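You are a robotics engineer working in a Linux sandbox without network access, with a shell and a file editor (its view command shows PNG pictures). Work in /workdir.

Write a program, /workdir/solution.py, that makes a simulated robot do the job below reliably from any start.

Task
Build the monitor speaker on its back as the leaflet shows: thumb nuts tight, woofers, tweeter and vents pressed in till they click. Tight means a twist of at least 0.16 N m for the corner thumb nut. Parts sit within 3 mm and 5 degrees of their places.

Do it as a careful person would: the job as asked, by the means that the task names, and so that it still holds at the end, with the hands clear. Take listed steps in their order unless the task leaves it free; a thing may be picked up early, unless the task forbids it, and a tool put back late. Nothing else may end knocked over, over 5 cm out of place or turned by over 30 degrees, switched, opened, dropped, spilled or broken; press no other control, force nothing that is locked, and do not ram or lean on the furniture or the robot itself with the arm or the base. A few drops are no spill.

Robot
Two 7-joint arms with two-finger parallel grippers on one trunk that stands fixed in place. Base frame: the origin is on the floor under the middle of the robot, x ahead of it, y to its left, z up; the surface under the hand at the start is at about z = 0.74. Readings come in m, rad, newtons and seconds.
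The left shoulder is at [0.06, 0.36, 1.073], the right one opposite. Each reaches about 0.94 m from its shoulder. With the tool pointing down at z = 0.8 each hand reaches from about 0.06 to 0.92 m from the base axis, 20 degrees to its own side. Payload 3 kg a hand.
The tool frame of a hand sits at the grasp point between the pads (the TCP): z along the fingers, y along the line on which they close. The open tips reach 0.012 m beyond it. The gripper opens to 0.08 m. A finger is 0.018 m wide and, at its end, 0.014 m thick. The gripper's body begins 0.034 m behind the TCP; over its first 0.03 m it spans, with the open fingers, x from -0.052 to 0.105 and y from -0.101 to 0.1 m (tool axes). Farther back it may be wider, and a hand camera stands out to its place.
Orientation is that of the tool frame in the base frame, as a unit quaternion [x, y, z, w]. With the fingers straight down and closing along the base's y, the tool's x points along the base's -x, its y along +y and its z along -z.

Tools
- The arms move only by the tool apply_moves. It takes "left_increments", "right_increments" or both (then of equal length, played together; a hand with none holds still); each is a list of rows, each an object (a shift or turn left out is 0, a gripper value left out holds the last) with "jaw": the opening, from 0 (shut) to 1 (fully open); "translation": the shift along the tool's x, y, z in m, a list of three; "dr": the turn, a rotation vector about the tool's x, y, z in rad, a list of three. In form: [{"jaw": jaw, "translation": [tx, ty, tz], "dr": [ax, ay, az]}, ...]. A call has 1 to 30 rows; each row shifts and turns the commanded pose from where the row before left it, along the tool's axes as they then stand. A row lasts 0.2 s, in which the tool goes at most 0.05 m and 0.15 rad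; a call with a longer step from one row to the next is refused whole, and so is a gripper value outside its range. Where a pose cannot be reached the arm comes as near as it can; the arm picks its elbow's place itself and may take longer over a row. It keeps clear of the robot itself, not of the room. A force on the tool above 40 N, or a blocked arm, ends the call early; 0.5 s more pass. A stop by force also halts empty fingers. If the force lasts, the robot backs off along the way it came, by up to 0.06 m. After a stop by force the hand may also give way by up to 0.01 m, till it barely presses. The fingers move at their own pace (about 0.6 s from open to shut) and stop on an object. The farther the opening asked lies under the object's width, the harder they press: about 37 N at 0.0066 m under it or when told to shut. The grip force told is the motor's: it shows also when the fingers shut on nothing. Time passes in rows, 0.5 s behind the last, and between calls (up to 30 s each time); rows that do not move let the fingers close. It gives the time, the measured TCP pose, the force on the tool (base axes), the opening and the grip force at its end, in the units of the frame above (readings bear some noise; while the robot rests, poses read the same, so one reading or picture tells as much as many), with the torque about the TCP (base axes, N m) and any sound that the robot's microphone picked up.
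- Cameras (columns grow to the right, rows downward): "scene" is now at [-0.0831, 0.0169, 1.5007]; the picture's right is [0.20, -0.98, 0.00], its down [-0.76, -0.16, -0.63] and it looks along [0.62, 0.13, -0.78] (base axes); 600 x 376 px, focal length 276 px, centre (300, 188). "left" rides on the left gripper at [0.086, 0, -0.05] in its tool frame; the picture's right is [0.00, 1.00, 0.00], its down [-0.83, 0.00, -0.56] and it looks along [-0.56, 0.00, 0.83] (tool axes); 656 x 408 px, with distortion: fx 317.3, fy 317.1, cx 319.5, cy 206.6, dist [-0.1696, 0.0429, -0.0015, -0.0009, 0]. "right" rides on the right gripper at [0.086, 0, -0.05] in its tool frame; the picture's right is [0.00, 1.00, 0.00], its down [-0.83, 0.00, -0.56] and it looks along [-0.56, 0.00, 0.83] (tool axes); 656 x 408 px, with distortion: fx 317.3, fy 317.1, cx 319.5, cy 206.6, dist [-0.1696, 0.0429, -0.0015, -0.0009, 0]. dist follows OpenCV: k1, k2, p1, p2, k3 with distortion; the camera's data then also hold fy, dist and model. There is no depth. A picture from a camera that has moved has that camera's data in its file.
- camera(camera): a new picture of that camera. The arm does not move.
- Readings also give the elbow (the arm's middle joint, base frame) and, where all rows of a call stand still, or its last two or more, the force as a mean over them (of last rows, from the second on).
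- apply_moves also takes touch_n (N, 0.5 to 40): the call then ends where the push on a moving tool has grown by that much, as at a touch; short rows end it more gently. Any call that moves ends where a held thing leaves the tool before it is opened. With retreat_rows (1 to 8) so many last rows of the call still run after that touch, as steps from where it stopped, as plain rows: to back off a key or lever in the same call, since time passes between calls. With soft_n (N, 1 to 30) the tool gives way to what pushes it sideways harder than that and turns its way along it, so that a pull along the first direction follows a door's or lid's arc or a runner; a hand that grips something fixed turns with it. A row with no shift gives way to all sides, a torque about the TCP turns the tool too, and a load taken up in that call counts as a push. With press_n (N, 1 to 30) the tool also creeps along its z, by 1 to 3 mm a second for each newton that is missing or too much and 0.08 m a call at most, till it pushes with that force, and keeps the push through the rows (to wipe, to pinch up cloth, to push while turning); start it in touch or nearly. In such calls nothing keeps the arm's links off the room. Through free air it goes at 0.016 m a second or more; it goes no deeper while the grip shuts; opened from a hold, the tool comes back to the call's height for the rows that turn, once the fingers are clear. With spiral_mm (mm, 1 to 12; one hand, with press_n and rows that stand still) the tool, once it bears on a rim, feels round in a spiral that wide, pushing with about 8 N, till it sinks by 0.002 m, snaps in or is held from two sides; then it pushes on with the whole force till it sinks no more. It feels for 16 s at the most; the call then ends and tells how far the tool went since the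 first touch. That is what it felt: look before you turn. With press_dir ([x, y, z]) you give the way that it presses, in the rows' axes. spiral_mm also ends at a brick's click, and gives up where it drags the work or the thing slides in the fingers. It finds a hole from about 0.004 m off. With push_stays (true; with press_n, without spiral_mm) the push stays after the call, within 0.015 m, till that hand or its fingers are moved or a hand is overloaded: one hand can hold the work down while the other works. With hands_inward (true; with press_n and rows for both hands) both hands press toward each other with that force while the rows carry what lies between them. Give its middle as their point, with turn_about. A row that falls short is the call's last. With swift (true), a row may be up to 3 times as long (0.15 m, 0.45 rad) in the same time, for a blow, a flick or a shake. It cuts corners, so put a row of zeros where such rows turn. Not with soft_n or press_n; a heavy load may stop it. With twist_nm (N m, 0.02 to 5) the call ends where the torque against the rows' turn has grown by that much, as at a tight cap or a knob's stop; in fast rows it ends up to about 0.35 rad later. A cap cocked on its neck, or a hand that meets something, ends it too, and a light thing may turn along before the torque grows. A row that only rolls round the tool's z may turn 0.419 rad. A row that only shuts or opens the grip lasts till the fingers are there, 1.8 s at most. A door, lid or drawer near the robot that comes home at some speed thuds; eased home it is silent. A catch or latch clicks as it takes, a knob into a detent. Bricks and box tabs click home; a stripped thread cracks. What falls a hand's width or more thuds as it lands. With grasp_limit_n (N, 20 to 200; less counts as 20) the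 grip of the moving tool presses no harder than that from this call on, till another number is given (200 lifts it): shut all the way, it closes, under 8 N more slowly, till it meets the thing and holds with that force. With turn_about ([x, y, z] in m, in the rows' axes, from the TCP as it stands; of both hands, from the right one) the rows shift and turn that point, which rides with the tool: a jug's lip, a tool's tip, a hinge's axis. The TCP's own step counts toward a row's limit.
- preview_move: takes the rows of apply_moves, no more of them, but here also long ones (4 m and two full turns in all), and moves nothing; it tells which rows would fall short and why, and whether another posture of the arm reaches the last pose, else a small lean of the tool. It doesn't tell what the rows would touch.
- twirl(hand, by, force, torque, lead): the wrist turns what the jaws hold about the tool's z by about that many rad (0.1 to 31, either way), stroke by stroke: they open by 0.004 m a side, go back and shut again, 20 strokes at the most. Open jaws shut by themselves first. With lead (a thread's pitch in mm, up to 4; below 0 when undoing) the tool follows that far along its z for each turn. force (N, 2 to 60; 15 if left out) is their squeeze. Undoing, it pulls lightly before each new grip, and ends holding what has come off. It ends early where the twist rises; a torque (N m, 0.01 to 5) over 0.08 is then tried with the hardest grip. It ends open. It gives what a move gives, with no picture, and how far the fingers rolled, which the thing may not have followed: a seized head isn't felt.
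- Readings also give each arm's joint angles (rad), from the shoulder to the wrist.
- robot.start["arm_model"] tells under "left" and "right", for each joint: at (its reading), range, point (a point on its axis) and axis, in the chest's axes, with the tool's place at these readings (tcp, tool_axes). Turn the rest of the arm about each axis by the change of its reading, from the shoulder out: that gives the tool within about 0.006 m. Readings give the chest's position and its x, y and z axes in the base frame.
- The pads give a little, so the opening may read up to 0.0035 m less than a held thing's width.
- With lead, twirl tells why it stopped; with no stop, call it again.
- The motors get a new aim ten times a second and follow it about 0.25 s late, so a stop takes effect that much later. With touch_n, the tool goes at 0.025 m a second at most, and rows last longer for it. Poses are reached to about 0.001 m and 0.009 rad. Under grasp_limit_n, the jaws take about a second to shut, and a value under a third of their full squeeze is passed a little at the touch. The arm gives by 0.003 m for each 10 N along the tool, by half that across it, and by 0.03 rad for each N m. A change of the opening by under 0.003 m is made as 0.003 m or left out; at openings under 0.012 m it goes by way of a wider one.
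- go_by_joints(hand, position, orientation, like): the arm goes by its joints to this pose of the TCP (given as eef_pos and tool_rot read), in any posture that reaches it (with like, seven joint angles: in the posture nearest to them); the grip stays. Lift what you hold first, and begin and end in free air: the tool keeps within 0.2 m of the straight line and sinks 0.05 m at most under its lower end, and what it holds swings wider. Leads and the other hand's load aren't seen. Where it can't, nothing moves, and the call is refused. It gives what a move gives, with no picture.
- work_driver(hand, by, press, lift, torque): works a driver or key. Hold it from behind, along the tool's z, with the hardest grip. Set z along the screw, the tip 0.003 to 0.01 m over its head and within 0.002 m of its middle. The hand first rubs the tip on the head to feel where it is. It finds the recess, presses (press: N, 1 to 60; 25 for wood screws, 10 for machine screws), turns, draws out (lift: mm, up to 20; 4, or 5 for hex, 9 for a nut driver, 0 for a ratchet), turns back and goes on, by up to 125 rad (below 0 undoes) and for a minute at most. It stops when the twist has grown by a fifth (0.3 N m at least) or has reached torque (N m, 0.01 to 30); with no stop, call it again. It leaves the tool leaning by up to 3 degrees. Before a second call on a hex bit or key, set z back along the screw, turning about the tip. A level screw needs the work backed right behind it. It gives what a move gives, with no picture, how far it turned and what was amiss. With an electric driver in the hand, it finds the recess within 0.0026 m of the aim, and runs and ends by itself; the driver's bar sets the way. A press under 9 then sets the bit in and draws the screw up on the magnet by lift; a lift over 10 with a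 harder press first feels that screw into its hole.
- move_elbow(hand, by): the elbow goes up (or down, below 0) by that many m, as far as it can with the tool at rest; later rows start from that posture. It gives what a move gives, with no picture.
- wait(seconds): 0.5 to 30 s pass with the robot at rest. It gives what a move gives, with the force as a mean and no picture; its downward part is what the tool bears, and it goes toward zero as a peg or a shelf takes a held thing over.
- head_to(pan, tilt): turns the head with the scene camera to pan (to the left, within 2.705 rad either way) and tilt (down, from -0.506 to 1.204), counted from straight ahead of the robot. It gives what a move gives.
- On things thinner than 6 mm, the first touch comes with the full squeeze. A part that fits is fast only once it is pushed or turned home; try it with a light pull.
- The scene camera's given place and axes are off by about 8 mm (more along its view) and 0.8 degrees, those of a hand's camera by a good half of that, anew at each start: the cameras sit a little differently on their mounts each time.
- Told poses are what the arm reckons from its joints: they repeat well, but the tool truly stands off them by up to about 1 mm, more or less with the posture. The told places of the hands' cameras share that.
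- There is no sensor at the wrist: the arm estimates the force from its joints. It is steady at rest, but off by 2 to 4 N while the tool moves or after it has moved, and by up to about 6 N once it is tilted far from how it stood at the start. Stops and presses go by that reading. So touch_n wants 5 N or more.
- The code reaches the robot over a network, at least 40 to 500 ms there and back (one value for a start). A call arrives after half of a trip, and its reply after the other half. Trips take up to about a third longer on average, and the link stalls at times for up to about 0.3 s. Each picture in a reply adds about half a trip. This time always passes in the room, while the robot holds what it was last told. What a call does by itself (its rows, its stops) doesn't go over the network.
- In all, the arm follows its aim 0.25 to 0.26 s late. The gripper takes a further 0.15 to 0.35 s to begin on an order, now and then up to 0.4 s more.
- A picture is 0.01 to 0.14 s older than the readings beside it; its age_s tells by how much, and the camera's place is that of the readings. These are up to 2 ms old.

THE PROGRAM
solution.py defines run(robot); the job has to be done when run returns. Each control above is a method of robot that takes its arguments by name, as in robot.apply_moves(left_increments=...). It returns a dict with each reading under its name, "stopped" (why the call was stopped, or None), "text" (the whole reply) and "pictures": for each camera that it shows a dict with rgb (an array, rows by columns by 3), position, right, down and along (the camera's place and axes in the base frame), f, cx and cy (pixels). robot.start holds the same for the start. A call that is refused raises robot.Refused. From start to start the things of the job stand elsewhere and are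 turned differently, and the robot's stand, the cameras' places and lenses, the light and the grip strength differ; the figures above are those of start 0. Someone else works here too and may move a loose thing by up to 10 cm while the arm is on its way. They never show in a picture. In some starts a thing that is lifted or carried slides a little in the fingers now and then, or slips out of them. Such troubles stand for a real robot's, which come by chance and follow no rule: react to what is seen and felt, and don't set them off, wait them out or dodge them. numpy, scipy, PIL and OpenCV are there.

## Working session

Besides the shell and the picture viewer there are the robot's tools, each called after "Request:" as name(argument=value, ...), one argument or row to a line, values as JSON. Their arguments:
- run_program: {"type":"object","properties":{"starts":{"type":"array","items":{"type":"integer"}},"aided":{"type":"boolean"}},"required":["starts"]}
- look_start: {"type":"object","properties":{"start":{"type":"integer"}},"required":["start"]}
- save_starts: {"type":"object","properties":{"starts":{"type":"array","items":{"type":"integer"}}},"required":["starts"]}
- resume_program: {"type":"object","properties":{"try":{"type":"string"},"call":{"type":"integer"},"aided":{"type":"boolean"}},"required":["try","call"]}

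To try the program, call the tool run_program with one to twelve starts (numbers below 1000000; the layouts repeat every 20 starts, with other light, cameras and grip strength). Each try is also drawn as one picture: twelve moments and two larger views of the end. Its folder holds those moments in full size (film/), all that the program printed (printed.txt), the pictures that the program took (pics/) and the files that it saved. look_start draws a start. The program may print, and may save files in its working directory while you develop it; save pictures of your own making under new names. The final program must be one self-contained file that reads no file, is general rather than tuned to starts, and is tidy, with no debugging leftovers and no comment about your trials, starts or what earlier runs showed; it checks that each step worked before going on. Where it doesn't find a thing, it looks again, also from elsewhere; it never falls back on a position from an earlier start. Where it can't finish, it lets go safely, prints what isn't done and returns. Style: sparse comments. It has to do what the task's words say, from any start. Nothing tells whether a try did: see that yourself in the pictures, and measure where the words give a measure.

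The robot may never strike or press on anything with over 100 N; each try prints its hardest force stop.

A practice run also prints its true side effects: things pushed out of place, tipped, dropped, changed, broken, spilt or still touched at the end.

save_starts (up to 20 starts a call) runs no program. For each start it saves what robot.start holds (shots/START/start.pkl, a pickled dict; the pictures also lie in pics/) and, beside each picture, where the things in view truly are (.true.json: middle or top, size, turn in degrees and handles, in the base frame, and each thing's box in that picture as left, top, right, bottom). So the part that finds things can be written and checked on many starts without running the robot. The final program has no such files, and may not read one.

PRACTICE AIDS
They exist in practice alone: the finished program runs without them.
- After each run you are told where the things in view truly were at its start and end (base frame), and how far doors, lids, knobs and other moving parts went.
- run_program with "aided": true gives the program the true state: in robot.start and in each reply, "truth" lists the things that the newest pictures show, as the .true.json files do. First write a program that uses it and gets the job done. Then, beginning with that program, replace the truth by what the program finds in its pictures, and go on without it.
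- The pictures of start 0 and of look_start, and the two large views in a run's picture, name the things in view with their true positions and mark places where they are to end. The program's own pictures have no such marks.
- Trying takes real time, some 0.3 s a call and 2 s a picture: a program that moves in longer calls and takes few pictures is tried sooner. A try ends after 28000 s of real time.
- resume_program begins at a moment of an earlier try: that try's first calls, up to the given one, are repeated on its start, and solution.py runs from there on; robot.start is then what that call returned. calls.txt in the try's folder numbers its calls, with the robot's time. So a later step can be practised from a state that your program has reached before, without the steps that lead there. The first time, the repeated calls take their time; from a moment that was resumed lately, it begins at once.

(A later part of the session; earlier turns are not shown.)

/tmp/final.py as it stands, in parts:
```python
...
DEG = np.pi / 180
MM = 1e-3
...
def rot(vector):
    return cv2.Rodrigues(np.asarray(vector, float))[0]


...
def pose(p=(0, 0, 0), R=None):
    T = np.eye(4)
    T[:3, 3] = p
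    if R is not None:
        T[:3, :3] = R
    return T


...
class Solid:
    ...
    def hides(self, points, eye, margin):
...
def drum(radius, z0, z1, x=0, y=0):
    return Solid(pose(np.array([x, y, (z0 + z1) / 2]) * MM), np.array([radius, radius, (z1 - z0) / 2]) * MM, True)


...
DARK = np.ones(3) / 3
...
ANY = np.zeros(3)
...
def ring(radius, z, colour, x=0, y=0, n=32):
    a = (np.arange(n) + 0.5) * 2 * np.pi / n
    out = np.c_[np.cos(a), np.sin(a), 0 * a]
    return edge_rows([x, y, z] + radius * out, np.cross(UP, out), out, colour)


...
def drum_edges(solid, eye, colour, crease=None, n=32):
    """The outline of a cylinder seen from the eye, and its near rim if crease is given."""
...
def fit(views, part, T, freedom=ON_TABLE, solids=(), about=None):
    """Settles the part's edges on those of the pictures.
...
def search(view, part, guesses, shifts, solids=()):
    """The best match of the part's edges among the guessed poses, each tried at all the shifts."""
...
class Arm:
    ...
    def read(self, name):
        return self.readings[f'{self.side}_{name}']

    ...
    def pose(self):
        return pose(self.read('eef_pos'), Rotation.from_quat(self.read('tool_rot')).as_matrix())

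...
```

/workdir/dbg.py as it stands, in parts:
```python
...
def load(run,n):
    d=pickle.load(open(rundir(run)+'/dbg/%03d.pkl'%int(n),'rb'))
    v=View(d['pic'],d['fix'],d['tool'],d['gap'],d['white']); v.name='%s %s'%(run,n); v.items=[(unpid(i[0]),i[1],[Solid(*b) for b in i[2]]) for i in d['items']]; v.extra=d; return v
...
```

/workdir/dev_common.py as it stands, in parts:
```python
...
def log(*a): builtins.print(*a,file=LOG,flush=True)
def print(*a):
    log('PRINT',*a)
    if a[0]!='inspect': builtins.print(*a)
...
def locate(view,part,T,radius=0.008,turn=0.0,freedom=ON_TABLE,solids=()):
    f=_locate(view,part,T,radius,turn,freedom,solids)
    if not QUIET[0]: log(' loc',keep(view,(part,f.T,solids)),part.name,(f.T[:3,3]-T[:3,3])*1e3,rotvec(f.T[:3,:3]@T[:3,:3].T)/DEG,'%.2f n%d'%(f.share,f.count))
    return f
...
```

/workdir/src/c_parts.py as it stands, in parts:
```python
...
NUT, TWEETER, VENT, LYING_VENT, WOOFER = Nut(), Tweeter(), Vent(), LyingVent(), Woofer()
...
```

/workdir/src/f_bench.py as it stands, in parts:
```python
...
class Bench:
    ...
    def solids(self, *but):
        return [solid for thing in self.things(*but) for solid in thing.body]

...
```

```bash
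cd /workdir && cat t_v7.py t_v6.py; cat dbg.py; cat dev_common.py
```

```text
import re,glob,sys,collections
import numpy as np
def nums(s): return [float(x) for x in re.findall(r'-?\d+\.?\d*',s)]
def tcp(l):
    m=re.search(r'\[(.*?)\] (\S+) ',l); return np.array(nums(m[1])),np.radians(float(m[2]))
rows=[]
for f in sorted(sum((glob.glob('runs/%s*/log.txt'%p) for p in sys.argv[2:]),[])):
    L=open(f).read().split('\n'); cur=None; hist=''
    for i,l in enumerate(L):
        if l.startswith('======'): cur=l; hist=''
        if l.startswith('-- sway_down') and sys.argv[1] in cur:
            k=i-1
            while not L[k].startswith('  #'): k-=1
            p0,yaw=tcp(L[k])
            j=i+1; n=0
            while j<len(L) and not L[j].startswith('   ->') and not L[j].startswith('PRINT'): n+='press' in L[j]; j+=1
            if 'True' not in L[j]: hist+='x'; continue
            hist+=str(n)
            p1,_=tcp(L[j-1]); p2,_=tcp(L[j+1]); F=nums(re.findall(r'\[(.*?)\]',L[j+1])[1])
            seat=nums(cur.split('[')[1]); rel=nums(L[j].split('True')[1])
            c,s=np.cos(yaw),np.sin(yaw); R=np.array([[c,s],[-s,c]])
            ins=next((x for x in L[j:j+14] if 'loc' in x and sys.argv[1] in x),None)
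            d=R@np.array(nums(ins.split(sys.argv[1])[1])[:2]) if ins else np.zeros(2)
            rows.append((f.split('/')[1][-3:],l.split()[-1][0],hist,R@(p1-p0)[:2],R@(p2-p0)[:2],d))
for r in rows: print(r[0],r[1],r[2].ljust(7),*['%5.1f %5.1f |'%tuple(v) for v in r[3:]])
for k in (3,4,5): v=np.array([r[k] for r in rows]); print(v.mean(0).round(2),v.std(0).round(2))
import re,glob,sys,collections
import numpy as np
S=collections.defaultdict(list)
for f in sorted(sum((glob.glob('runs/%s*/log.txt'%p) for p in sys.argv[1:]),[])):
    L=open(f).read().split('\n'); cur=None
    for i,l in enumerate(L):
        if l.startswith('======'): cur=re.sub(r'\[.*','',l).split(None,2)[2].strip(); S[cur].append([f.split('/')[1][-3:],''])
        if l.startswith('-- sway_down'):
            j=i+1; n=0
            while j<len(L) and not L[j].startswith('   ->') and not L[j].startswith('PRINT'): n+='press' in L[j]; j+=1
            S[cur][-1][1]+=('%d'%n if 'True' in L[j] else 'x')
for k,v in S.items(): print(k,sorted(collections.Counter(x[1] for x in v).items(),key=lambda x:-x[1]))
print([x for x in S['bass vent'] if 'x' in x[1]])
from lib import *
ALLSEATS=[s for st in STEPS for s in st]
def unpid(p):
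    if isinstance(p,str): return globals()[p]
    if p[0]=='pad': return Pad(*p[1])
    if p[0]=='speaker': return Speaker([ALLSEATS[i] for i in p[1]])
    r=Rack([]); r.solids=[Solid(*b) for b in p[1]]; return r
def rundir(run): return glob.glob('/workdir/runs/%s*'%run)[0]
def load(run,n):
    d=pickle.load(open(rundir(run)+'/dbg/%03d.pkl'%int(n),'rb'))
    v=View(d['pic'],d['fix'],d['tool'],d['gap'],d['white']); v.name='%s %s'%(run,n); v.items=[(unpid(i[0]),i[1],[Solid(*b) for b in i[2]]) for i in d['items']]; v.extra=d; return v
if __name__=='__main__':
    # dbg.py run cols scale [run/]n[r][:crop] ...
    ims=[]
    if os.path.exists('v/a.png'): os.remove('v/a.png')
    for a in sys.argv[4:]:
        n,*c=a.split(':'); crop=None; run=sys.argv[1]
        if '/' in n: run,n=n.split('/')
        v=load(run,n.rstrip('r'))
        if c: crop=eval(c[0])
        ims.append(label(draw(v,[] if n.endswith('r') else v.items,crop,float(sys.argv[3])),v.name))
    sheet(ims,int(sys.argv[2]))


import pickle,os,time,traceback,builtins
np.set_printoptions(precision=2,suppress=True,linewidth=170)
LOG=open('log.txt','w'); NPIC=[0]; NCALL=[0]; JOB=[None]; QUIET=[0]
def log(*a): builtins.print(*a,file=LOG,flush=True)
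def print(*a):
    log('PRINT',*a)
    if a[0]!='inspect': builtins.print(*a)
def pstr(T): return '%s %s'%((T[:3,3]*1e3).round(1),(rotvec(T[:3,:3])/DEG).round(1))
def pid(p): return ('speaker',[ALLSEATS.index(s) for s in p.filled]) if isinstance(p,Speaker) else ('rack',[(b.T,b.half) for b in p.solids]) if isinstance(p,Rack) else ('pad',p.block.half[:2]*1e3) if isinstance(p,Pad) and p is not PAD else [k for k,v in globals().items() if v is p and k.isupper()][0]
ALLSEATS=[s for st in STEPS for s in st]
def keep(view,item=None):
    os.makedirs('dbg',exist_ok=True)
    if not hasattr(view,'n'):
        NPIC[0]+=1; view.n=NPIC[0]; view.items=[]
    if item: view.items.append((pid(item[0]),item[1],[(b.T,b.half,b.round) for b in item[2]]))
    pickle.dump(dict(pic=view.pic,fix=inv(view.told)@view.T,tool=view.tool,gap=view.gap,white=view.white,items=view.items[-3:],side=view.side),open('dbg/%03d.pkl'%view.n,'wb'))
    return view.n
_call=Arm.call
def call(a,control,**k):
    NCALL[0]+=1
    try: r=_call(a,control,**k)
    except Trouble as t: log('  #%d'%NCALL[0],control,'TROUBLE',t,a.pose[:3,3]*1e3,a.readings['text'].split('head pan')[-1][22:].replace('\n','|')); raise
    if control=='camera': a.lastpic=r['pictures'][a.side]
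    else:
        extra=r['text'].split('head pan')[-1].split('\n',1)[1:]; extra=extra[0].replace('\n',' | ') if extra else ''
        extra=extra.replace('; the commanded pose now lies on the row\'s line, as far along as the tool got','').replace('the force on the tool changed by as much as was asked','TOUCH')
        import re; extra=re.sub(r'stops so far.*? N( \| )?','',extra).replace('; the commanded pose is now the measured one','').replace(' (left hand)','').replace(' (right hand)','')
        n=len(k.get(a.side+'_increments',()))
        log('  #%d %.0fs'%(NCALL[0],r['t']),a.side[0],control if not n else 'x%d'%n,' '.join('%s=%.3g'%(x[:5],y) for x,y in k.items() if isinstance(y,(int,float))),(a.pose[:3,3]*1e3).round(1),'%.1f'%(yaw_and_lean(a.pose)[0]/DEG),np.round(a.read('force')),'g%.1f %.0fN'%(a.gap*1e3,a.read('finger_force')),'m%.2f'%a.read('moment')[2],'J%.1f,%.1f'%(a.read('joint angles')[2],a.read('joint angles')[4]),extra)
    return r
Arm.call=call
_look=Arm.look
def look(a):
    v=_look(a); v.pic=a.lastpic; v.gap=a.gap; v.side=a.side; keep(v); return v
Arm.look=look
_locate,_held=locate,locate_held
def locate(view,part,T,radius=0.008,turn=0.0,freedom=ON_TABLE,solids=()):
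    f=_locate(view,part,T,radius,turn,freedom,solids)
    if not QUIET[0]: log(' loc',keep(view,(part,f.T,solids)),part.name,(f.T[:3,3]-T[:3,3])*1e3,rotvec(f.T[:3,:3]@T[:3,:3].T)/DEG,'%.2f n%d'%(f.share,f.count))
    return f
def locate_held(view,part,T,tool,freedom,solids=()):
    f=_held(view,part,T,tool,freedom,solids)
    log(' held',keep(view,(part,f.T,solids)),part.name,pstr(inv(tool)@f.T@inv(T)@tool),'%.2f n%d'%(f.share,f.count)); return f
_find=Plan.find
def find(s,part,count=1,*a):
    QUIET[0]=1; r=_find(s,part,count,*a); QUIET[0]=0
    log(' find',part.name,count,[(T[:2,3].round(3).tolist(),round(yaw_of(T)/DEG)) for T in r]); return r
Plan.find=find
def save_state(j):
    def th(t): return t and (pid(t.part),t.T,t.slot)
    os.makedirs('state',exist_ok=True)
    pickle.dump(dict(arms=[(a.lens_fix,a.white,a.aim) for a in j.arms],speaker=j.speaker.T,rack=j.rack.T,leaflet=j.leaflet and j.leaflet.T,loose=[th(t) for t in j.loose if t.state!='lost'],filled=[ALLSEATS.index(s) for s in j.filled],clutter=j.clutter,room=j.room),open('state/%d.pkl'%NCALL[0],'wb'))
def traced(cls,name):
    f=getattr(cls,name)
    def g(s,*a,**k):
        if name=='fill': save_state(s); log('======',NCALL[0],a[0].part.name,a[0].T[:2,3]*1e3)
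        else: log('--',name,*[x.side if isinstance(x,Arm) else x.part.name if isinstance(x,Thing) else '' for x in a])
        r=f(s,*a,**k)
        if name in('watch','sway_down','calibrate'): log('   ->',r*1e3 if name=='watch' else r,pstr(inv(s.speaker.T)@a[0].load.T) if name!='calibrate' else pstr(a[0].lens_fix))
        return r
    setattr(cls,name,g)
for n in 'fill pick relay hand_over approach aim_at sway_down watch tighten inspect press_home look_for survey set_down calibrate retrieve hunt'.split(): traced(Job,n)
_hi,_hf=Hunt.__init__,Hunt.find
def hi(s,views,part,things,strangers):
    s.inputs=dict(views=[v.n for v in views],part=pid(part),things=[(pid(t.part),t.T) for t in things],strangers=strangers); _hi(s,views,part,things,strangers)
def hf(s,middle,half,likely=()):
    m,T=_hf(s,middle,half,likely); os.makedirs('hunts',exist_ok=True); c=apply(T,(s.part.points.min(0)+s.part.points.max(0))/2)
    tr=[x for x in JOB[0].arms[0].readings.get('truth',[]) if s.part.name in x['name']]
    pickle.dump(dict(s.inputs,middle=np.array(middle),half=half,likely=likely,T=T,merit=m,truth=tr),open('hunts/%d.pkl'%NCALL[0],'wb'))
    tr=min(tr,key=lambda x:norm(x['centre']-c)) if tr else None
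    log('PRINT hunt #%d'%NCALL[0],s.part.name,len(s.views),'merit %.2f'%m,(c*1e3).round(),'tilt %.0f'%(np.arccos(T[2,2])/DEG),tr and (((c-tr['centre'])*1e3).round(),tr['tilt'])); return m,T
Hunt.__init__,Hunt.find=hi,hf
_check=Job.check
def check(thing,found,*a):
    part,off=thing.part,offset(thing.T,found.T); lift=(apply(found.T,part.points)-apply(thing.T,part.points))[:,2].max()
    print('inspect',part.name,(off/np.repeat([MM,DEG],3)).round(1),round(lift/MM,1),round(found.share,2),found.count); return _check(thing,found,*a)
Job.check=staticmethod(check)
RESUME=None
_begin=Job.begin
def begin(j):
    JOB[0]=j
    if not RESUME: return _begin(j)
    n=max(k for k in [int(f[:-4]) for f in os.listdir('/workdir/runs/%s/state'%RESUME[0])] if k<=RESUME[1])
    d=pickle.load(open('/workdir/runs/%s/state/%d.pkl'%(RESUME[0],n),'rb')); NCALL[0]=RESUME[1]
    for a,x in zip(j.arms,d['arms']): a.lens_fix,a.white,a.aim=x
    j.filled=[ALLSEATS[i] for i in d['filled']]; j.speaker=Thing(Speaker(j.filled),d['speaker']); j.rack=Thing(Rack([]),d['rack'])
    j.leaflet=None if d['leaflet'] is None else Thing(LEAFLET,d['leaflet']); j.loose=[Thing(globals()[p],T,s) for p,T,s in d['loose']]; j.clutter,j.room=d['clutter'],d['room']; j.strangers=j.clutter
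    if n!=RESUME[1]:
        h=pickle.load(open('/workdir/runs/%s/hunts/%d.pkl'%RESUME,'rb')); name=globals()[h['part']].name
        t=max((t for t in j.loose if t.part.name==name),key=lambda t:min(norm(t.p-T[:3,3]) for p,T in h['things']))
        t.T,t.state,t.part=h['T'],'askew',globals()[h['part']]; j.speaker.T=h['things'][0][1]
        for a in j.arms: a.aim=a.pose
    f=Job.fill; Job.fill=lambda s,seat: None if seat in s.filled else f(s,seat)
Job.begin=begin
_build=Job.build
def build(j):
    try: _build(j)
    except Trouble: raise
    except Exception: log(traceback.format_exc()); builtins.print(traceback.format_exc()[-600:]); raise
Job.build=build
_run=run
def run(robot):
    t=time.time()
    try: _run(robot)
    except Exception: log(traceback.format_exc()); builtins.print(traceback.format_exc()[-600:])
    log('real %.0f'%(time.time()-t))
```

```bash
cd /workdir && sed -n 250,461p src/c_parts.py; python t_v7.py vent 047 044 | tail -30
```

```text
    def edges(self, eye):
        return np.vstack([box_edges(solid, eye, ANY, ANY, 8) for solid in self.solids])

    @classmethod
    def slot_at(cls, T):
        """The place in a slot of a board that stands at about T in the rack, if there is one."""
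        slot = min((shifted(slot, [T[0, 3] - slot[0, 3], 0, 0]) for slot in cls.slots), key=lambda slot: abs((slot - T)[1, 3]))
        _, aside, above = T[:3, 3] - slot[:3, 3]
        if abs(aside) < 15 * MM and abs(above) < 8 * MM and tilt_of(T) < 10 * DEG and abs(T[1, 0]) < 0.1:
            return slot

    def oriented(self, views, T, solids):
        def support(T):
            return sum(fit([view], BoardEnds(self.boards), fit([view], self, T, solids=solids).T, [0.001] * 6, solids).count
                       for view in views)

        return max(T, T @ spot(yaw=180), key=support) if self.boards else T


class BoardEnds(Rack):
    """The upright edges of the boards, which alone tell one end of the rack from the other."""

    def edges(self, eye):
        edges = np.vstack([box_edges(solid, eye, ANY, ANY, 2, 1) for solid in self.solids[-len(self.boards):]])
        return edges[np.abs(edges[:, 5]) > 0.9]


class Leaflet(Part):
    """It leans back from its front edge."""
    name, radius, level, turns = 'leaflet', 0.22, 0, range(-16, 17)
    solids = [box(-4, 2, -218, 218, 0, 310).moved(pose(R=rot([0, 26 * DEG, 0]))), box(0, 250, -250, 250, 0, 2)]

    def signs(self, x, y):
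        return [(beyond(x, y, 2, 208) < 0, 'step', True), (beyond(x - 50, y, 35, 200) < 0, 'print', True),
                (beyond(x, np.abs(y) - 230, 2, 16) < 0, 'step', False)]


class Baffle(Part):
    """Its origin is in its face. It is held by the web between two of its holes."""
    name, radius, level, turns, rest = 'front baffle', 0.13, 23, range(0, 180, 5), spot(z=23)
    solids = [box(-115, 115, -60, 60, -9, 0)]
    grips, hover = from_above(26, 36, 3, (90, 270), 25.5) + from_above(26, 36, 3, (90, 270), -25.5), 110
    rim, sway, in_hand, feet = 21, (1, 1, 0.3), (4, 2, 4, 2, 6, 4), 14 * MM
    holes = [drum(radius, -9, 0.1, x, y) for radius, x, y in ((17, 0, 0), (27, -62, 0), (27, 62, 0), (11.5, 0, -36), (11.5, 0, 36))]
    tint, skin = 'cream', np.r_[grid(np.linspace(-113, 113, 9), (-58, 58), [0]), grid((-113, -26, 26, 113), (-20, 20), [0])]

    @cached_property
    def points(self):
        points = self.solids[0].surface()
        return points[np.all([hole.distance(points + 1e-6 * UP) > 0 for hole in self.holes], 0)]

    def pieces(self):
        return super().pieces() + [(hole, 'hole') for hole in self.holes]

    def pinched(self, T, grip):
        return T[2, 3] < 6 * MM and tilt_of(T) < 5 * DEG

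    def signs(self, x, y):
        out, r = beyond(x, y, 115, 60), np.hypot(np.abs(x) - 62, y)
        return [((out < 0) & (r > 30) & (np.abs(x) > 20), 'cream', True), (r < 25, 'cream', False),
                (between(out, 2, 12), 'cream', False)]

    def edges(self, eye):
        return np.vstack([box_edges(self.solids[0], eye, LIGHT, spacing=8), ring(17.05, 0, DARK)]
                         + [ring(3.55, 0, DARK, 104 * a, 49 * b, 12) for a, b in CORNERS]
                         + [ring(27.05, 0, DARK, x=62 * s, n=48) for s in (-1, 1)]
                         + [ring(11.57, 0, DARK, y=36 * s, n=24) for s in (-1, 1)])


class Nut(Round):
    name, radius, level, least = 'thumb nut', 0.012, 13.5, 0.62
    solids = [drum(11, 0, 13.2)]
    grips = from_above(22, 38, 15.5)
    rim, start, top = 10.5, 4.5, 13.2
    tint, skin = 'steel', circles(9.5, 3, 12)

    def signs(self, x, y):
        r = np.hypot(x, y)
        return [(r < 2.5, 'pit', True), (between(r, 5, 9), 'steel', True), (between(r, 18, 24), 'bare', True)]

    def edges(self, eye):
        if eye[2] > 7 * MM:
            return np.vstack([ring(11, self.top, ANY), ring(3.25, 12.9, DARK, n=16)])
        return np.vstack([ring(11, 2, ANY), ring(5.8, 0, ANY, n=16), ring(3.1, 0, DARK, n=16)])


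class Plug(Round):
    """It is set into its hole, and then pushed home on its flange by fingertips so far apart."""
    tint = 'black'

    def let_go(self, grip):
        return [max((self.rim + 13.5) * MM - grip.T[2, 3], 4 * MM)]


class Tweeter(Plug):
    name, radius, level = 'tweeter', 0.018, 23
    solids = [drum(17.8, 16.2, 22.9), drum(13.5, 0, 16.2)]
    grips = from_above(35.5, 52, 25)
    rim, top, apart, skin = 16.2, 23, 22, circles(16.8, 17, 22)

    def signs(self, x, y):
        r = np.hypot(x, y)
        return [(between(r, 11, 17), 'black', True), (between(r, 20, 28), 'black', False)]

    def edges(self, eye):
        return drum_edges(self.solids[0], eye, DARK, n=40)


class Woofer(Plug):
    name, radius, level = 'woofer', 0.03, 36
    solids = [drum(29, 29.7, 36), drum(18, 0, 29.7)]
    grips = from_above(58, 76, 38)
    rim, top, apart, skin = 29.7, 37.5, 48, circles(28, 30.5, 36)

    def signs(self, x, y):
        r = np.hypot(x, y)
        return [(between(r, 8, 19), 'wood', True), (between(r, 22, 28), 'black', True)]

    def edges(self, eye):
        return np.vstack([drum_edges(drum(29, 29.7, 37), eye, DARK, n=48), ring(20.63, 36.1, ORANGE, n=48)])


class Vent(Plug):
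    name, radius = 'bass vent', 0.02
    solids = [drum(12.1, 30, 37.7), drum(8.2, 0, 30)]
    grips = from_above(24, 42, 39)
    rim, top, apart, skin = 30, 38, 10, np.r_[circles(11.2, 31, 37, n=8), circles(7.3, 1, 15, n=8)]
    in_hand = (2, 0.5, 4, 1, 4, 0)

    def edges(self, eye):
        tube = drum_edges(self.solids[1], eye, DARK, n=24)
        edges = np.vstack([tube[tube[:, 2] < 29.9 * MM], drum_edges(self.solids[0], eye, DARK)])
        behind = edges[:, :3] + 3 * (edges[:, :3] - eye)
        outline = edges[~np.any([solid.hides(behind, eye, -0.8 * MM) for solid in self.solids], 0)]
        return np.vstack([outline, ring(8.15, 37.7, ANY, n=24)]) if eye[2] > 0.045 and norm(eye) < 0.17 else outline


class LyingVent(Vent):
    """It is taken by its tube, such that the flange stays free for the other hand."""
    level, turns, ends = 12, range(0, 360, 15), (0, 180)
    rest = pose([0, 0, 11 * MM], rot([0, 82.5 * DEG, 0])) @ spot(z=-19)
    grips = from_above(16, 34, 14.5, [0], -11, inv(rest))
    spare = from_above(44, 58, 14.5, range(0, 360, 90), 0, inv(rest), 0.5) + from_above(44, 58, 14.5, frame=inv(rest), cost=1.5)
    in_hand, by_flange = (3, 0.5, 3, 0, 5, 2), from_above(24, 42, 39, [180])
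    flips = [spot(yaw=yaw) for yaw in range(0, 360, 3)]

    def signs(self, x, y):
        out = np.minimum(beyond(x, y, 19, 8), beyond(x - 15, y, 4, 12))
        return [(out < 0, 'black', True), (between(out, 2, 6), 'black', False),
                (between(out, 8, 14), 'black', False)]


LEAFLET, FRAME, CROSSOVER, PAD, BAFFLE = Leaflet(), Frame(), Crossover(), Pad(), Baffle()
LONG_BOARD, SHORT_BOARD = Board('long side board', 98), Board('short side board', 43.5)
NUT, TWEETER, VENT, LYING_VENT, WOOFER = Nut(), Tweeter(), Vent(), LyingVent(), Woofer()


class Seat:
    """A part's place on the frame."""

    def __init__(self, part, *place):
        self.part, self.T = part, spot(*place)


STEPS = [[Seat(CROSSOVER, 0, 0, FLOOR)],
         [Seat(PAD, 62 * s, 0, FLOOR) for s in (-1, 1)],
         [Seat(LONG_BOARD, 0, 49 * s, FLOOR) for s in (-1, 1)],
         [Seat(SHORT_BOARD, 104 * s, 0, FLOOR, 90) for s in (-1, 1)],
         [Seat(BAFFLE, 0, 0, FACE)],
         [Seat(NUT, 104 * a, 49 * b, FACE) for a, b in CORNERS],
         [Seat(TWEETER, 0, 0, FACE - TWEETER.rim)],
         [Seat(VENT, 0, 36 * s, FACE - VENT.rim) for s in (-1, 1)],
         [Seat(WOOFER, 62 * s, 0, FACE - WOOFER.rim) for s in (-1, 1)]]
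SEATS = [seat for step in STEPS for seat in step]


class Speaker(Part):
    """The frame with the seats filled so far. Once the baffle is on, it is known by that."""
    name, radius, turns = FRAME.name, FRAME.radius, FRAME.turns

    def __init__(self, filled=()):
        self.filled = list(filled)
        self.closed = any(seat.part is BAFFLE for seat in filled)
        self.added = [solid.moved(seat.T) for seat in filled for solid in seat.part.solids]
        self.solids = FRAME.solids + self.added
        self.level, self.least = (FACE, 0.6) if self.closed else (FLOOR, FRAME.least)

    @property
    def body(self):
        return FRAME.body + self.added

    def pieces(self):
        return FRAME.pieces() + [(solid.moved(seat.T), tint) for seat in self.filled for solid, tint in seat.part.pieces()]

    def signs(self, x, y):
        if self.closed:
            return BAFFLE.signs(x, y)
        if not self.filled:
            return FRAME.signs(x, y)
        floor = (beyond(x, y, 115, 60) < 0) & (beyond(np.abs(x) - 62, y, 28, 32) > 0)
        return [CROSSOVER.signs(x, y)[0], (floor, 'bare', False), FRAME.signs(x, y)[2]]

    def edges(self, eye):
        if not self.closed:
            return FRAME.edges(eye)
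        edges = BAFFLE.edges(eye - FACE * MM * UP)
        edges[:, 2] += FACE * MM
        for solid in self.added:
            if solid.round:
                edges = edges[solid.distance(edges[:, :3]) > 1.5 * MM]
        return edges
168 l 0         0.2   0.0 |  -0.8   0.0 |  -2.7  -0.2 |
168 l 0         0.0   0.4 |   0.3   0.3 |  -2.8   0.2 |
169 l xxxx0    -0.2  -0.1 |  -0.6   0.0 |  -2.4   0.1 |
169 r 0         0.7  -0.0 |  -0.2   0.0 |  -1.8   0.3 |
170 l xx1      -1.4   1.4 |  -1.7   1.5 |  -1.9   0.1 |
170 l 0        -0.1  -0.0 |  -1.6   0.2 |  -2.4  -0.3 |
171 r x1       -1.1  -0.2 |  -1.1  -0.2 |  -2.4   0.3 |
171 l xx0      -0.3  -0.8 |  -0.3  -0.8 |  -3.1  -0.5 |
173 l 0         0.1   0.5 |   0.1   0.1 |  -1.9   0.5 |
173 r 0        -0.0   0.3 |  -0.7   0.3 |  -2.6  -0.1 |
174 l 1        -1.4   0.4 |  -1.6   0.1 |  -2.4  -0.2 |
174 l 1        -0.4   0.4 |  -0.8   0.4 |  -2.1  -0.1 |
177 l 0        -0.1   0.2 |  -0.7  -0.2 |  -2.6   0.1 |
177 l 0         0.2   0.1 |  -0.2   0.4 |  -2.9  -0.0 |
180 l xx0      -0.2  -0.5 |  -1.1  -0.8 |  -2.5   0.2 |
180 l xx2      -0.9   1.0 |  -1.7   1.1 |  -3.5  -0.3 |
181 l 2         1.1  -0.1 |   0.8   0.2 |  -2.7   0.1 |
181 l 0         0.0  -0.2 |  -0.2  -0.2 |  -3.0   0.0 |
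182 l 2        -0.5  -0.9 |  -0.7  -1.0 |  -2.6  -0.6 |
182 l xxxxxx1  -4.3  -0.3 |  -3.4   0.3 |  -2.2   0.1 |
196 l xx1      -0.9   0.3 |  -1.1  -0.1 |  -1.9   0.0 |
196 l x1       -1.0  -0.2 |  -1.1  -0.0 |  -2.5  -0.7 |
[-0.48  0.08] [1.04 0.51]
[-0.84  0.07] [0.85 0.55]
[-2.5  -0.04] [0.42 0.29]
```

```bash
cd /workdir && grep -n -A1 "^-- press_home" runs/047_start168/log.txt runs/047_start177/log.txt | grep vent; grep -n "held.*vent" runs/047_start182/log.txt | head -30
```

```text
runs/047_start168/log.txt:735:-- press_home left bass vent 
runs/047_start168/log.txt-736- loc 85 bass vent [-0.82  2.59  2.35] [ 2.32  1.05 -0.  ] 0.70 n39
runs/047_start168/log.txt:792:-- press_home left bass vent 
runs/047_start168/log.txt-793- loc 90 bass vent [-0.51  2.73  2.79] [2.26 0.8  0.  ] 0.71 n40
runs/047_start177/log.txt:803:-- press_home left bass vent 
runs/047_start177/log.txt-804- loc 95 bass vent [-2.55  0.18  2.91] [0.17 1.57 0.  ] 0.80 n45
runs/047_start177/log.txt:856:-- press_home left bass vent 
runs/047_start177/log.txt-857- loc 100 bass vent [-2.85  0.12  2.85] [-0.23  2.51 -0.  ] 0.70 n39
743: held 89 bass vent [-0.7  0.7  0.3] [-0.2 -0.2  1. ] 0.83 n57
752: held 90 bass vent [0.1 0.6 0.1] [-0.8 -0.3 -0. ] 0.91 n69
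756: held 91 bass vent [-0.4  0.1  0.3] [-0.  -0.2  0. ] 0.67 n51
826: held 95 bass vent [-0.7  0.1 -0.1] [ 0.   0.9 -0.1] 0.88 n58
835: held 96 bass vent [0.4 0.4 0.4] [-0.1  0.4 -0. ] 0.87 n66
839: held 97 bass vent [ 0.8 -0.  -0.1] [ 0.2 -0.5 -0. ] 0.80 n59
854: held 98 bass vent [-0.2  0.4 -0.2] [ 0.7 -4.8 -0. ] 0.88 n64
858: held 99 bass vent [ 0.6 -0.3 -0.8] [-0.2 -0.6 -0. ] 0.73 n53
900: held 101 bass vent [ 2.3 -0.2 -1. ] [-0.5 -0.3  0. ] 0.81 n60
904: held 102 bass vent [-2.2 -0.2  3.6] [-0.3 -0.3  0. ] 0.69 n51
917: held 103 bass vent [0.1 1.  2.3] [ 0.8  1.  -0. ] 0.86 n65
921: held 104 bass vent [ 0.8 -0.1 -0.6] [ 0.  -0.7  0. ] 0.83 n62
933: held 105 bass vent [-0.1  0.2 -0.4] [ 0.3 -4.3 -0. ] 0.88 n64
937: held 106 bass vent [ 1.  -0.3 -0.7] [-0.3 -0.6 -0. ] 0.74 n54
976: held 108 bass vent [ 1.2  0.8 -1.1] [ 0.9  0.5 -0. ] 0.81 n61
980: held 109 bass vent [ 1.1 -0.3 -0.3] [ 0.1 -0.7 -0. ] 0.88 n65
993: held 110 bass vent [-0.6  0.2 -0.2] [ 0.1 -5.3 -0. ] 0.84 n61
997: held 111 bass vent [ 1.2 -0.1 -0.6] [-0.2 -0.4  0. ] 0.77 n56
```

```bash
cd /workdir && python dbg.py 047_start182 3 4 98r:250,150,400,300 98:250,150,400,300 99:250,150,400,300 047_start168/85r:250,130,400,280 047_start168/85:250,130,400,280 047_start177/95:250,130,400,280
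```

```text
(no output)
```

View /workdir/v/a.png

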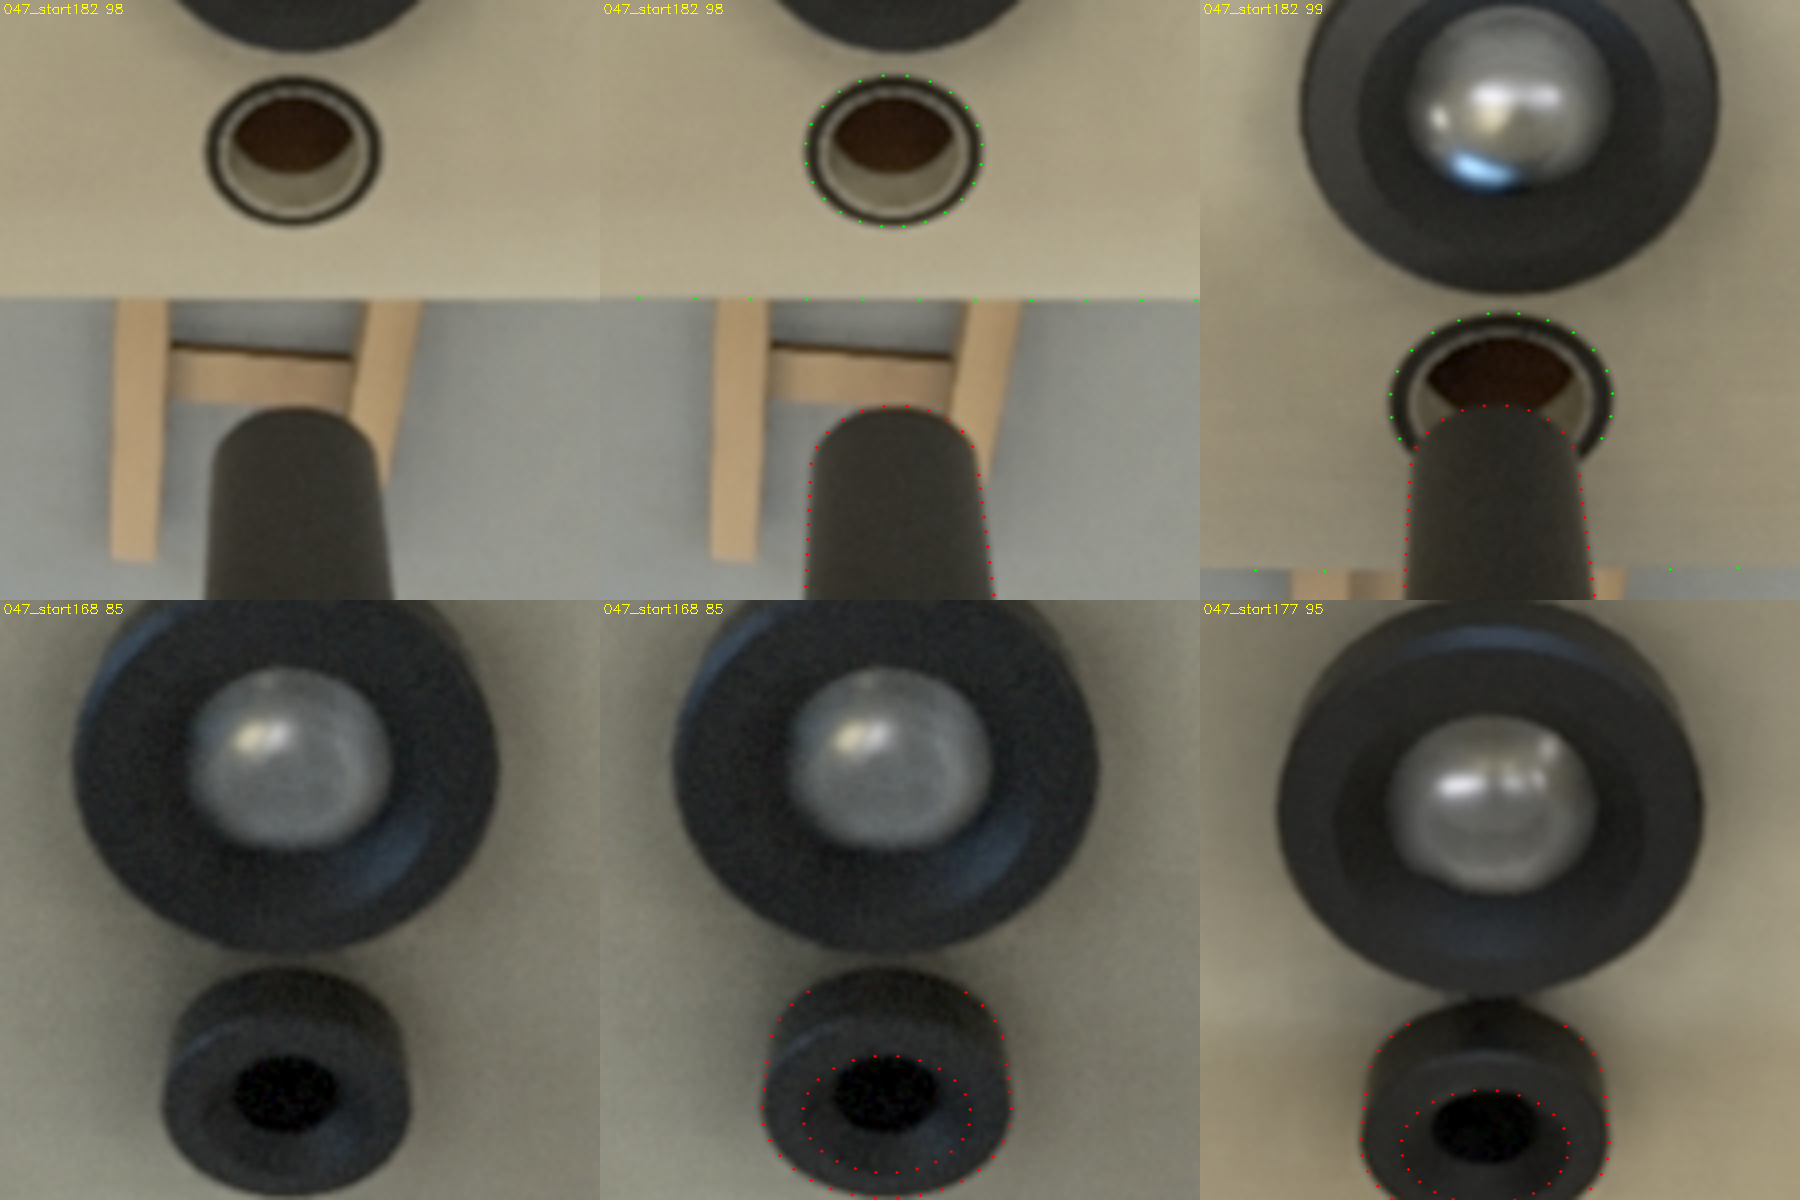

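```bash
cd /workdir && cat lib.py | head -30; cat > t_v8.py <<'E'
from dbg import *
import re
cases=[]
for f in sorted(glob.glob('runs/047_*/log.txt')):
    L=open(f).read().split('\n')
    for i,l in enumerate(L):
        if l.startswith('-- press_home') and 'vent' in l and L[i+1].startswith(' loc'):
            n=int(L[i+1].split()[1]); d=[float(x) for x in re.findall(r'-?\d+\.?\d*',L[i+1].split('vent')[1])[:6]]
            v=load(f.split('/')[1],n); part,T,sol=v.items[-1]
            T0=pose(T[:3,3]-np.array(d[:3])*MM,rot(np.array(d[3:])*DEG).T@T[:3,:3])
            cases.append((v,T0,sol))
print(len(cases))
class V(Vent):
    def __init__(s,rf,rt,top,inner,zi):
        s.solids=[drum(rf,30,top),drum(rt,0,30)]; s.inner=inner; s.zi=zi
    def edges(self, eye):
        tube = drum_edges(self.solids[1], eye, DARK, n=24)
        edges = np.vstack([tube[tube[:, 2] < 29.9 * MM], drum_edges(self.solids[0], eye, DARK)])
        behind = edges[:, :3] + 3 * (edges[:, :3] - eye)
        outline = edges[~np.any([solid.hides(behind, eye, -0.8 * MM) for solid in self.solids], 0)]
        return np.vstack([outline, ring(self.inner, self.zi, DARK, n=24)]) if self.inner else outline
for a in [(12.1,8.2,37.7,0,0),(12.3,8.2,37.7,0,0),(12.5,8.2,37.7,0,0),(12.5,8.2,37.2,0,0),(12.5,8.2,38,0,0),(12.6,8.2,37.5,0,0)]:
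    R=[]
    for v,T0,sol in cases:
        f=locate(v,V(*a),T0,3*MM,0,(2,2,2,3,3,0),sol)
        R.append([*(v.tool[:3,:3].T@(f.T[:3,3]-T0[:3,3])*1e3),np.arccos(f.T[2,2])/DEG,f.share,f.count])
    R=np.array(R); print(a,R.mean(0).round(2),R.std(0).round(2))
E
python t_v8.py
```

```text
import glob,pickle,os,sys
for f in sorted(glob.glob('/workdir/src/*.py')): exec(compile(open(f).read(),f,'exec'))
np.set_printoptions(precision=2,suppress=True,linewidth=170)
DATA=sorted(glob.glob('/workdir/runs/00[67]_*/data.pkl'))
def draw(view,items,crop=None,sc=3,gamma=0.7):
    """items: list of (part,T[,solids])"""
    im=(255*(view.rgb/255)**gamma).astype(np.uint8)
    U=[placed_edges(view,it[0],it[1],it[2] if len(it)>2 else ())[1] for it in items]
    allu=np.vstack(U) if U else np.zeros((0,2))
    if crop is None: x0,y0,x1,y1=0,0,*view.size
    elif np.isscalar(crop):
        c=((allu.min(0)+allu.max(0))/2).astype(int) if len(allu) else view.size//2
        x0,y0=np.clip(c-crop//2,0,view.size-crop); x1,y1=x0+crop,y0+crop
    else: x0,y0,x1,y1=crop
    im=cv2.resize(im[y0:y1,x0:x1],None,fx=sc,fy=sc,interpolation=cv2.INTER_CUBIC)
    for k,u in enumerate(U):
        for p in u: cv2.circle(im,tuple(np.round(((p-[x0,y0]+.5)*sc-.5)*16).astype(int)),14,[(255,0,0),(0,255,0),(255,0,255),(0,255,255)][k%4],-1,cv2.LINE_AA,4)
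    return im
def sheet(ims,cols,name='v/a.png'):
    H=max(i.shape[0] for i in ims);W=max(i.shape[1] for i in ims)
    ims=[cv2.copyMakeBorder(i,0,H-i.shape[0],0,W-i.shape[1],0) for i in ims]
    while len(ims)%cols: ims.append(0*ims[0])
    cv2.imwrite('/workdir/'+name,np.vstack([np.hstack(ims[i:i+cols]) for i in range(0,len(ims),cols)])[:,:,::-1])
def label(im,t):
    cv2.putText(im,t,(3,13),0,0.45,(255,255,0),1); return im
def truth(d,name): return [t for t in d['truth'] if t['name']==name]
def dataset(f):
    d=pickle.load(open(f,'rb')); fx=pickle.load(open(f.replace('data.pkl','fix.pkl'),'rb'))
    d['name']=f.split('/')[-2][9:]
    for v in d['views']: v['view']=View(v['pic'],fx[v['side']],v['tool'],v['gap'],fx.get(v['side']+'_white'))
22
(12.1, 8.2, 37.7, 0, 0) [ 1.14  0.02 -2.2   0.91  0.85 26.77] [0.68 0.29 0.98 0.36 0.18 6.82]
(12.3, 8.2, 37.7, 0, 0) [-0.15  0.05 -1.3   0.71  0.86 21.18] [0.48 0.3  0.32 0.47 0.14 3.39]
(12.5, 8.2, 37.7, 0, 0) [-1.12  0.04 -0.03  0.73  0.86 20.36] [0.59 0.28 0.35 0.36 0.14 3.2 ]
(12.5, 8.2, 37.2, 0, 0) [-1.31  0.06 -0.47  0.6   0.86 20.36] [0.52 0.3  0.38 0.39 0.14 3.39]
(12.5, 8.2, 38, 0, 0) [-1.02  0.04  0.25  0.83  0.86 20.18] [0.63 0.29 0.37 0.42 0.14 3.14]
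(12.6, 8.2, 37.5, 0, 0) [-1.64  0.04  0.41  0.85  0.86 19.5 ] [0.65 0.28 0.38 0.51 0.14 3.14]
```

```bash
cd /workdir && grep -n "def measure_load" -A22 src/f_bench.py; grep -n "def locate_held" -A25 src/*.py; python dbg.py 047_start182 3 3 99r:220,208,420,408 99:220,208,420,408 047_start170/$(grep "held.*vent" runs/047_start170/log.txt | sed -n 3p | awk '{print $2}'):220,208,420,408
```

```text
254:    def measure_load(self, arm, view, least):
255-        """Corrects how the load sits in the fingers, if enough of its edges agree."""
256-        load = arm.load
257-        found = locate_held(view, load.part.as_held(arm.grip, arm.gap), load.T, arm.pose, load.part.in_hand)
258-        if found.share > least and found.count >= 10:
259-            load.T, arm.grip = found.T, arm.grip.at(inv(found.T) @ arm.pose)
260-
261-    # ---- taking and leaving
262-
263-    def pick(self, arm, thing, grip):
264-        """Takes the thing, or else finds out where it has gone."""
265-        self.travel(arm, backed(grip.on(thing.T), thing.part.hover * MM), grip.opening)
266-        if thing.state != 'askew' and not self.sight(arm.look(), thing):
267-            self.look_for(arm, thing)
268-            return False
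269-        if thing.state == 'askew' or isinstance(thing.part, Board):
270-            thing.state = 'lost'
271-        goal = grip.on(thing.T)
272-        arm.settle(backed(goal, 20 * MM))
273-        if arm.lower(goal, 8) > 3 * MM:
274-            arm.rise(25 * MM)
275-            raise Trouble(f'the fingers met something on their way to the {thing.part.name}')
276-        arm.take(thing, grip)
src/b_vision.py:368:def locate_held(view, part, T, tool, freedom, solids=()):
src/b_vision.py-369-    """Finds a part in the fingers. It counts as having slid from T only where that fits clearly better."""
src/b_vision.py-370-    best = fit([view], part, T, freedom, solids, tool)
src/b_vision.py-371-    for slide, sideways, pivot in ((12 * MM, 0, 0), (4 * MM, 1, 6 * DEG), (12 * MM, 1, 24 * DEG)):
src/b_vision.py-372-        if best.share < (0.72 if sideways else 0.85):
src/b_vision.py-373-            step = max(1.5 * norm(view.eye - tool[:3, 3]) / view.focal[0], 0.7 * MM, sideways * slide / 10)
src/b_vision.py-374-            n = int(pivot * part.radius / step / 1.5)
src/b_vision.py-375-            turns = np.arange(-n, n + 1) * pivot / max(n, 1)
src/b_vision.py-376-            guesses = [nudge(tool, [0, 0, 0, 0, a, 0]) @ inv(tool) @ T for a in turns]
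src/b_vision.py-377-            shifts = np.unique(lattice(slide, step, sideways * tool[:3, 0], tool[:3, 2]), axis=0)
src/b_vision.py-378-            found = fit([view], part, search(view, part, guesses, shifts, solids), freedom, solids, tool)
src/b_vision.py-379-            if found.share > best.share + (0.1 if sideways else 0.04) and found.count > best.count:
src/b_vision.py-380-                best = found
src/b_vision.py-381-    return best
src/b_vision.py-382-
src/b_vision.py-383-
src/b_vision.py-384-def locate_seated(view, part, T, solids):
src/b_vision.py-385-    """Finds a part at its seat T. It counts as riding on the seat's rim only where that fits clearly better."""
src/b_vision.py-386-    level = locate(view, part, T, 3 * MM, 0, [3] * 6, solids)
src/b_vision.py-387-    ways = [rz(a * DEG)[:, 0] for a in range(0, 360, 45)]
src/b_vision.py-388-    poses = [nudge(T, [*(2.5 * way + 0.55 * part.rim * UP) * MM, *np.cross(way, UP) * 0.7 * part.rim * MM / part.radius])
src/b_vision.py-389-             for way in ways] + [raised(T, 0.9 * part.rim * MM)]
src/b_vision.py-390-    riding = max((fit([view], part, T, [3] * 6, solids) for T in poses), key=lambda found: found.count)
src/b_vision.py-391-    return riding if riding.count > 1.2 * level.count else level
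src/b_vision.py-392-
src/b_vision.py-393-
```

View /workdir/v/a.png

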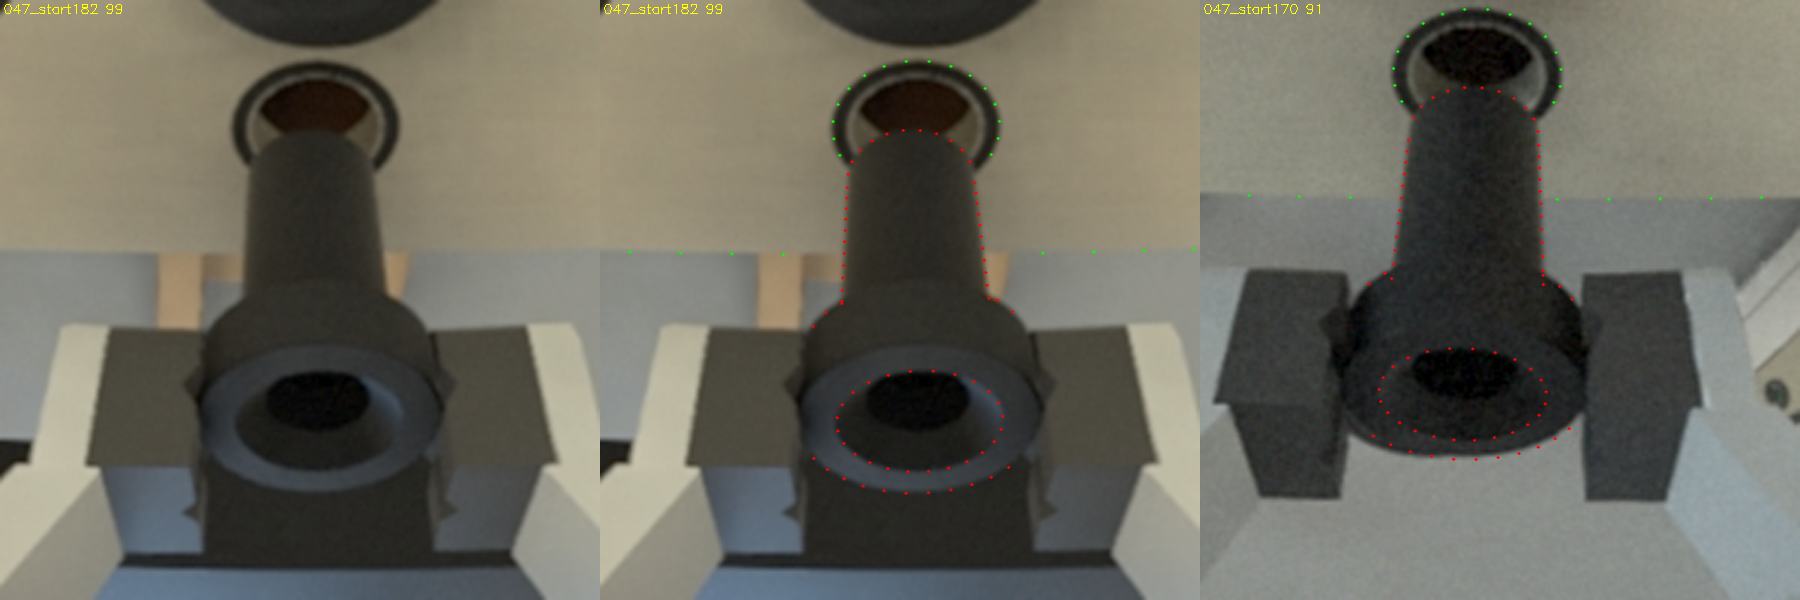

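```bash
cd /workdir && cat > t_v9.py <<'E'
from dbg import *
import re
def nums(s): return [float(x) for x in re.findall(r'-?\d+\.?\d*',s)]
def tcp(l):
    m=re.search(r'\[(.*?)\] (\S+) ',l); return np.array(nums(m[1])),np.radians(float(m[2]))
cases=[]
for f in sorted(glob.glob('runs/04[27]_*/log.txt')):
    L=open(f).read().split('\n'); cur=''
    for i,l in enumerate(L):
        if l.startswith('======'): cur=l
        if l.startswith('-- sway_down') and 'vent' in cur:
            k=i-1
            while not L[k].startswith('  #'): k-=1
            p0,yaw=tcp(L[k])
            h=k
            while not L[h].startswith(' held'): h-=1
            j=i+1
            while j<len(L) and not L[j].startswith('   ->') and not L[j].startswith('PRINT'): j+=1
            if 'True' not in L[j]: continue
            try: p2,_=tcp(L[j+1]); v=load(f.split('/')[1],int(L[h].split()[1]))
            except Exception: continue
            it=[x for x in v.items if x[0] is VENT]
            if not it: continue
            T=it[0][1]; d=v.tool[:3,:3].T@(p2-p0)
            cases.append((v,T,d))
print(len(cases))
class V(Vent):
    def __init__(s,rf,rt,top,inner,low=0):
        s.solids=[drum(rf,30,top),drum(rt,low,30)]; s.inner=inner; s.zi=top
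    def edges(self, eye):
        tube = drum_edges(self.solids[1], eye, DARK, n=24)
        edges = np.vstack([tube[tube[:, 2] < 29.9 * MM], drum_edges(self.solids[0], eye, DARK)])
        behind = edges[:, :3] + 3 * (edges[:, :3] - eye)
        outline = edges[~np.any([solid.hides(behind, eye, -0.8 * MM) for solid in self.solids], 0)]
        return np.vstack([outline, ring(self.inner, self.zi, ANY, n=24)]) if self.inner else outline
for a in [(12.1,8.2,37.7,8.15),(12.25,8.2,37.7,8.15),(12.25,8.27,37.7,8.15),(12.25,8.35,37.7,8.15),(12.25,8.27,37.7,8.25),(12.25,8.27,37.7,0),(12.3,8.3,37.7,8.2),(12.25,8.2,37.7,8.15,-0.5),(12.25,8.27,37.7,8.15,-0.5)]:
    R=[]
    for v,T,d in cases:
        f=fit([v],V(*a),T,VENT.in_hand,(),v.tool)
        s=v.tool[:3,:3].T@(f.T[:3,3]-T[:3,3])*1e3
        R.append([*(s+d)[:2],s[2],f.share,f.count])
    R=np.array(R); print(a,R.mean(0).round(2),R.std(0).round(2))
E
python t_v9.py
```

```text
44
(12.1, 8.2, 37.7, 8.15) [ 0.53 -0.1   0.    0.74 55.07] [0.69 0.64 0.05 0.09 7.11]
(12.25, 8.2, 37.7, 8.15) [ 0.44 -0.1   0.14  0.74 54.34] [0.68 0.64 0.1  0.09 6.97]
(12.25, 8.27, 37.7, 8.15) [ 0.04 -0.1   0.35  0.73 53.57] [0.73 0.64 0.09 0.1  7.4 ]
(12.25, 8.35, 37.7, 8.15) [-0.38 -0.1   0.57  0.71 52.45] [0.79 0.64 0.14 0.1  7.69]
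(12.25, 8.27, 37.7, 8.25) [ 0.06 -0.1   0.39  0.74 54.64] [0.72 0.64 0.1  0.09 7.27]
(12.25, 8.27, 37.7, 0) [-0.23 -0.09  0.57  0.75 37.23] [0.77 0.63 0.18 0.13 6.69]
(12.3, 8.3, 37.7, 8.2) [-0.15 -0.1   0.5   0.72 53.32] [0.74 0.64 0.1  0.1  7.37]
(12.25, 8.2, 37.7, 8.15, -0.5) [ 0.07 -0.1   0.27  0.74 54.3 ] [0.66 0.64 0.16 0.09 7.  ]
(12.25, 8.27, 37.7, 8.15, -0.5) [-0.33 -0.1   0.48  0.73 53.55] [0.68 0.64 0.11 0.08 6.62]
```

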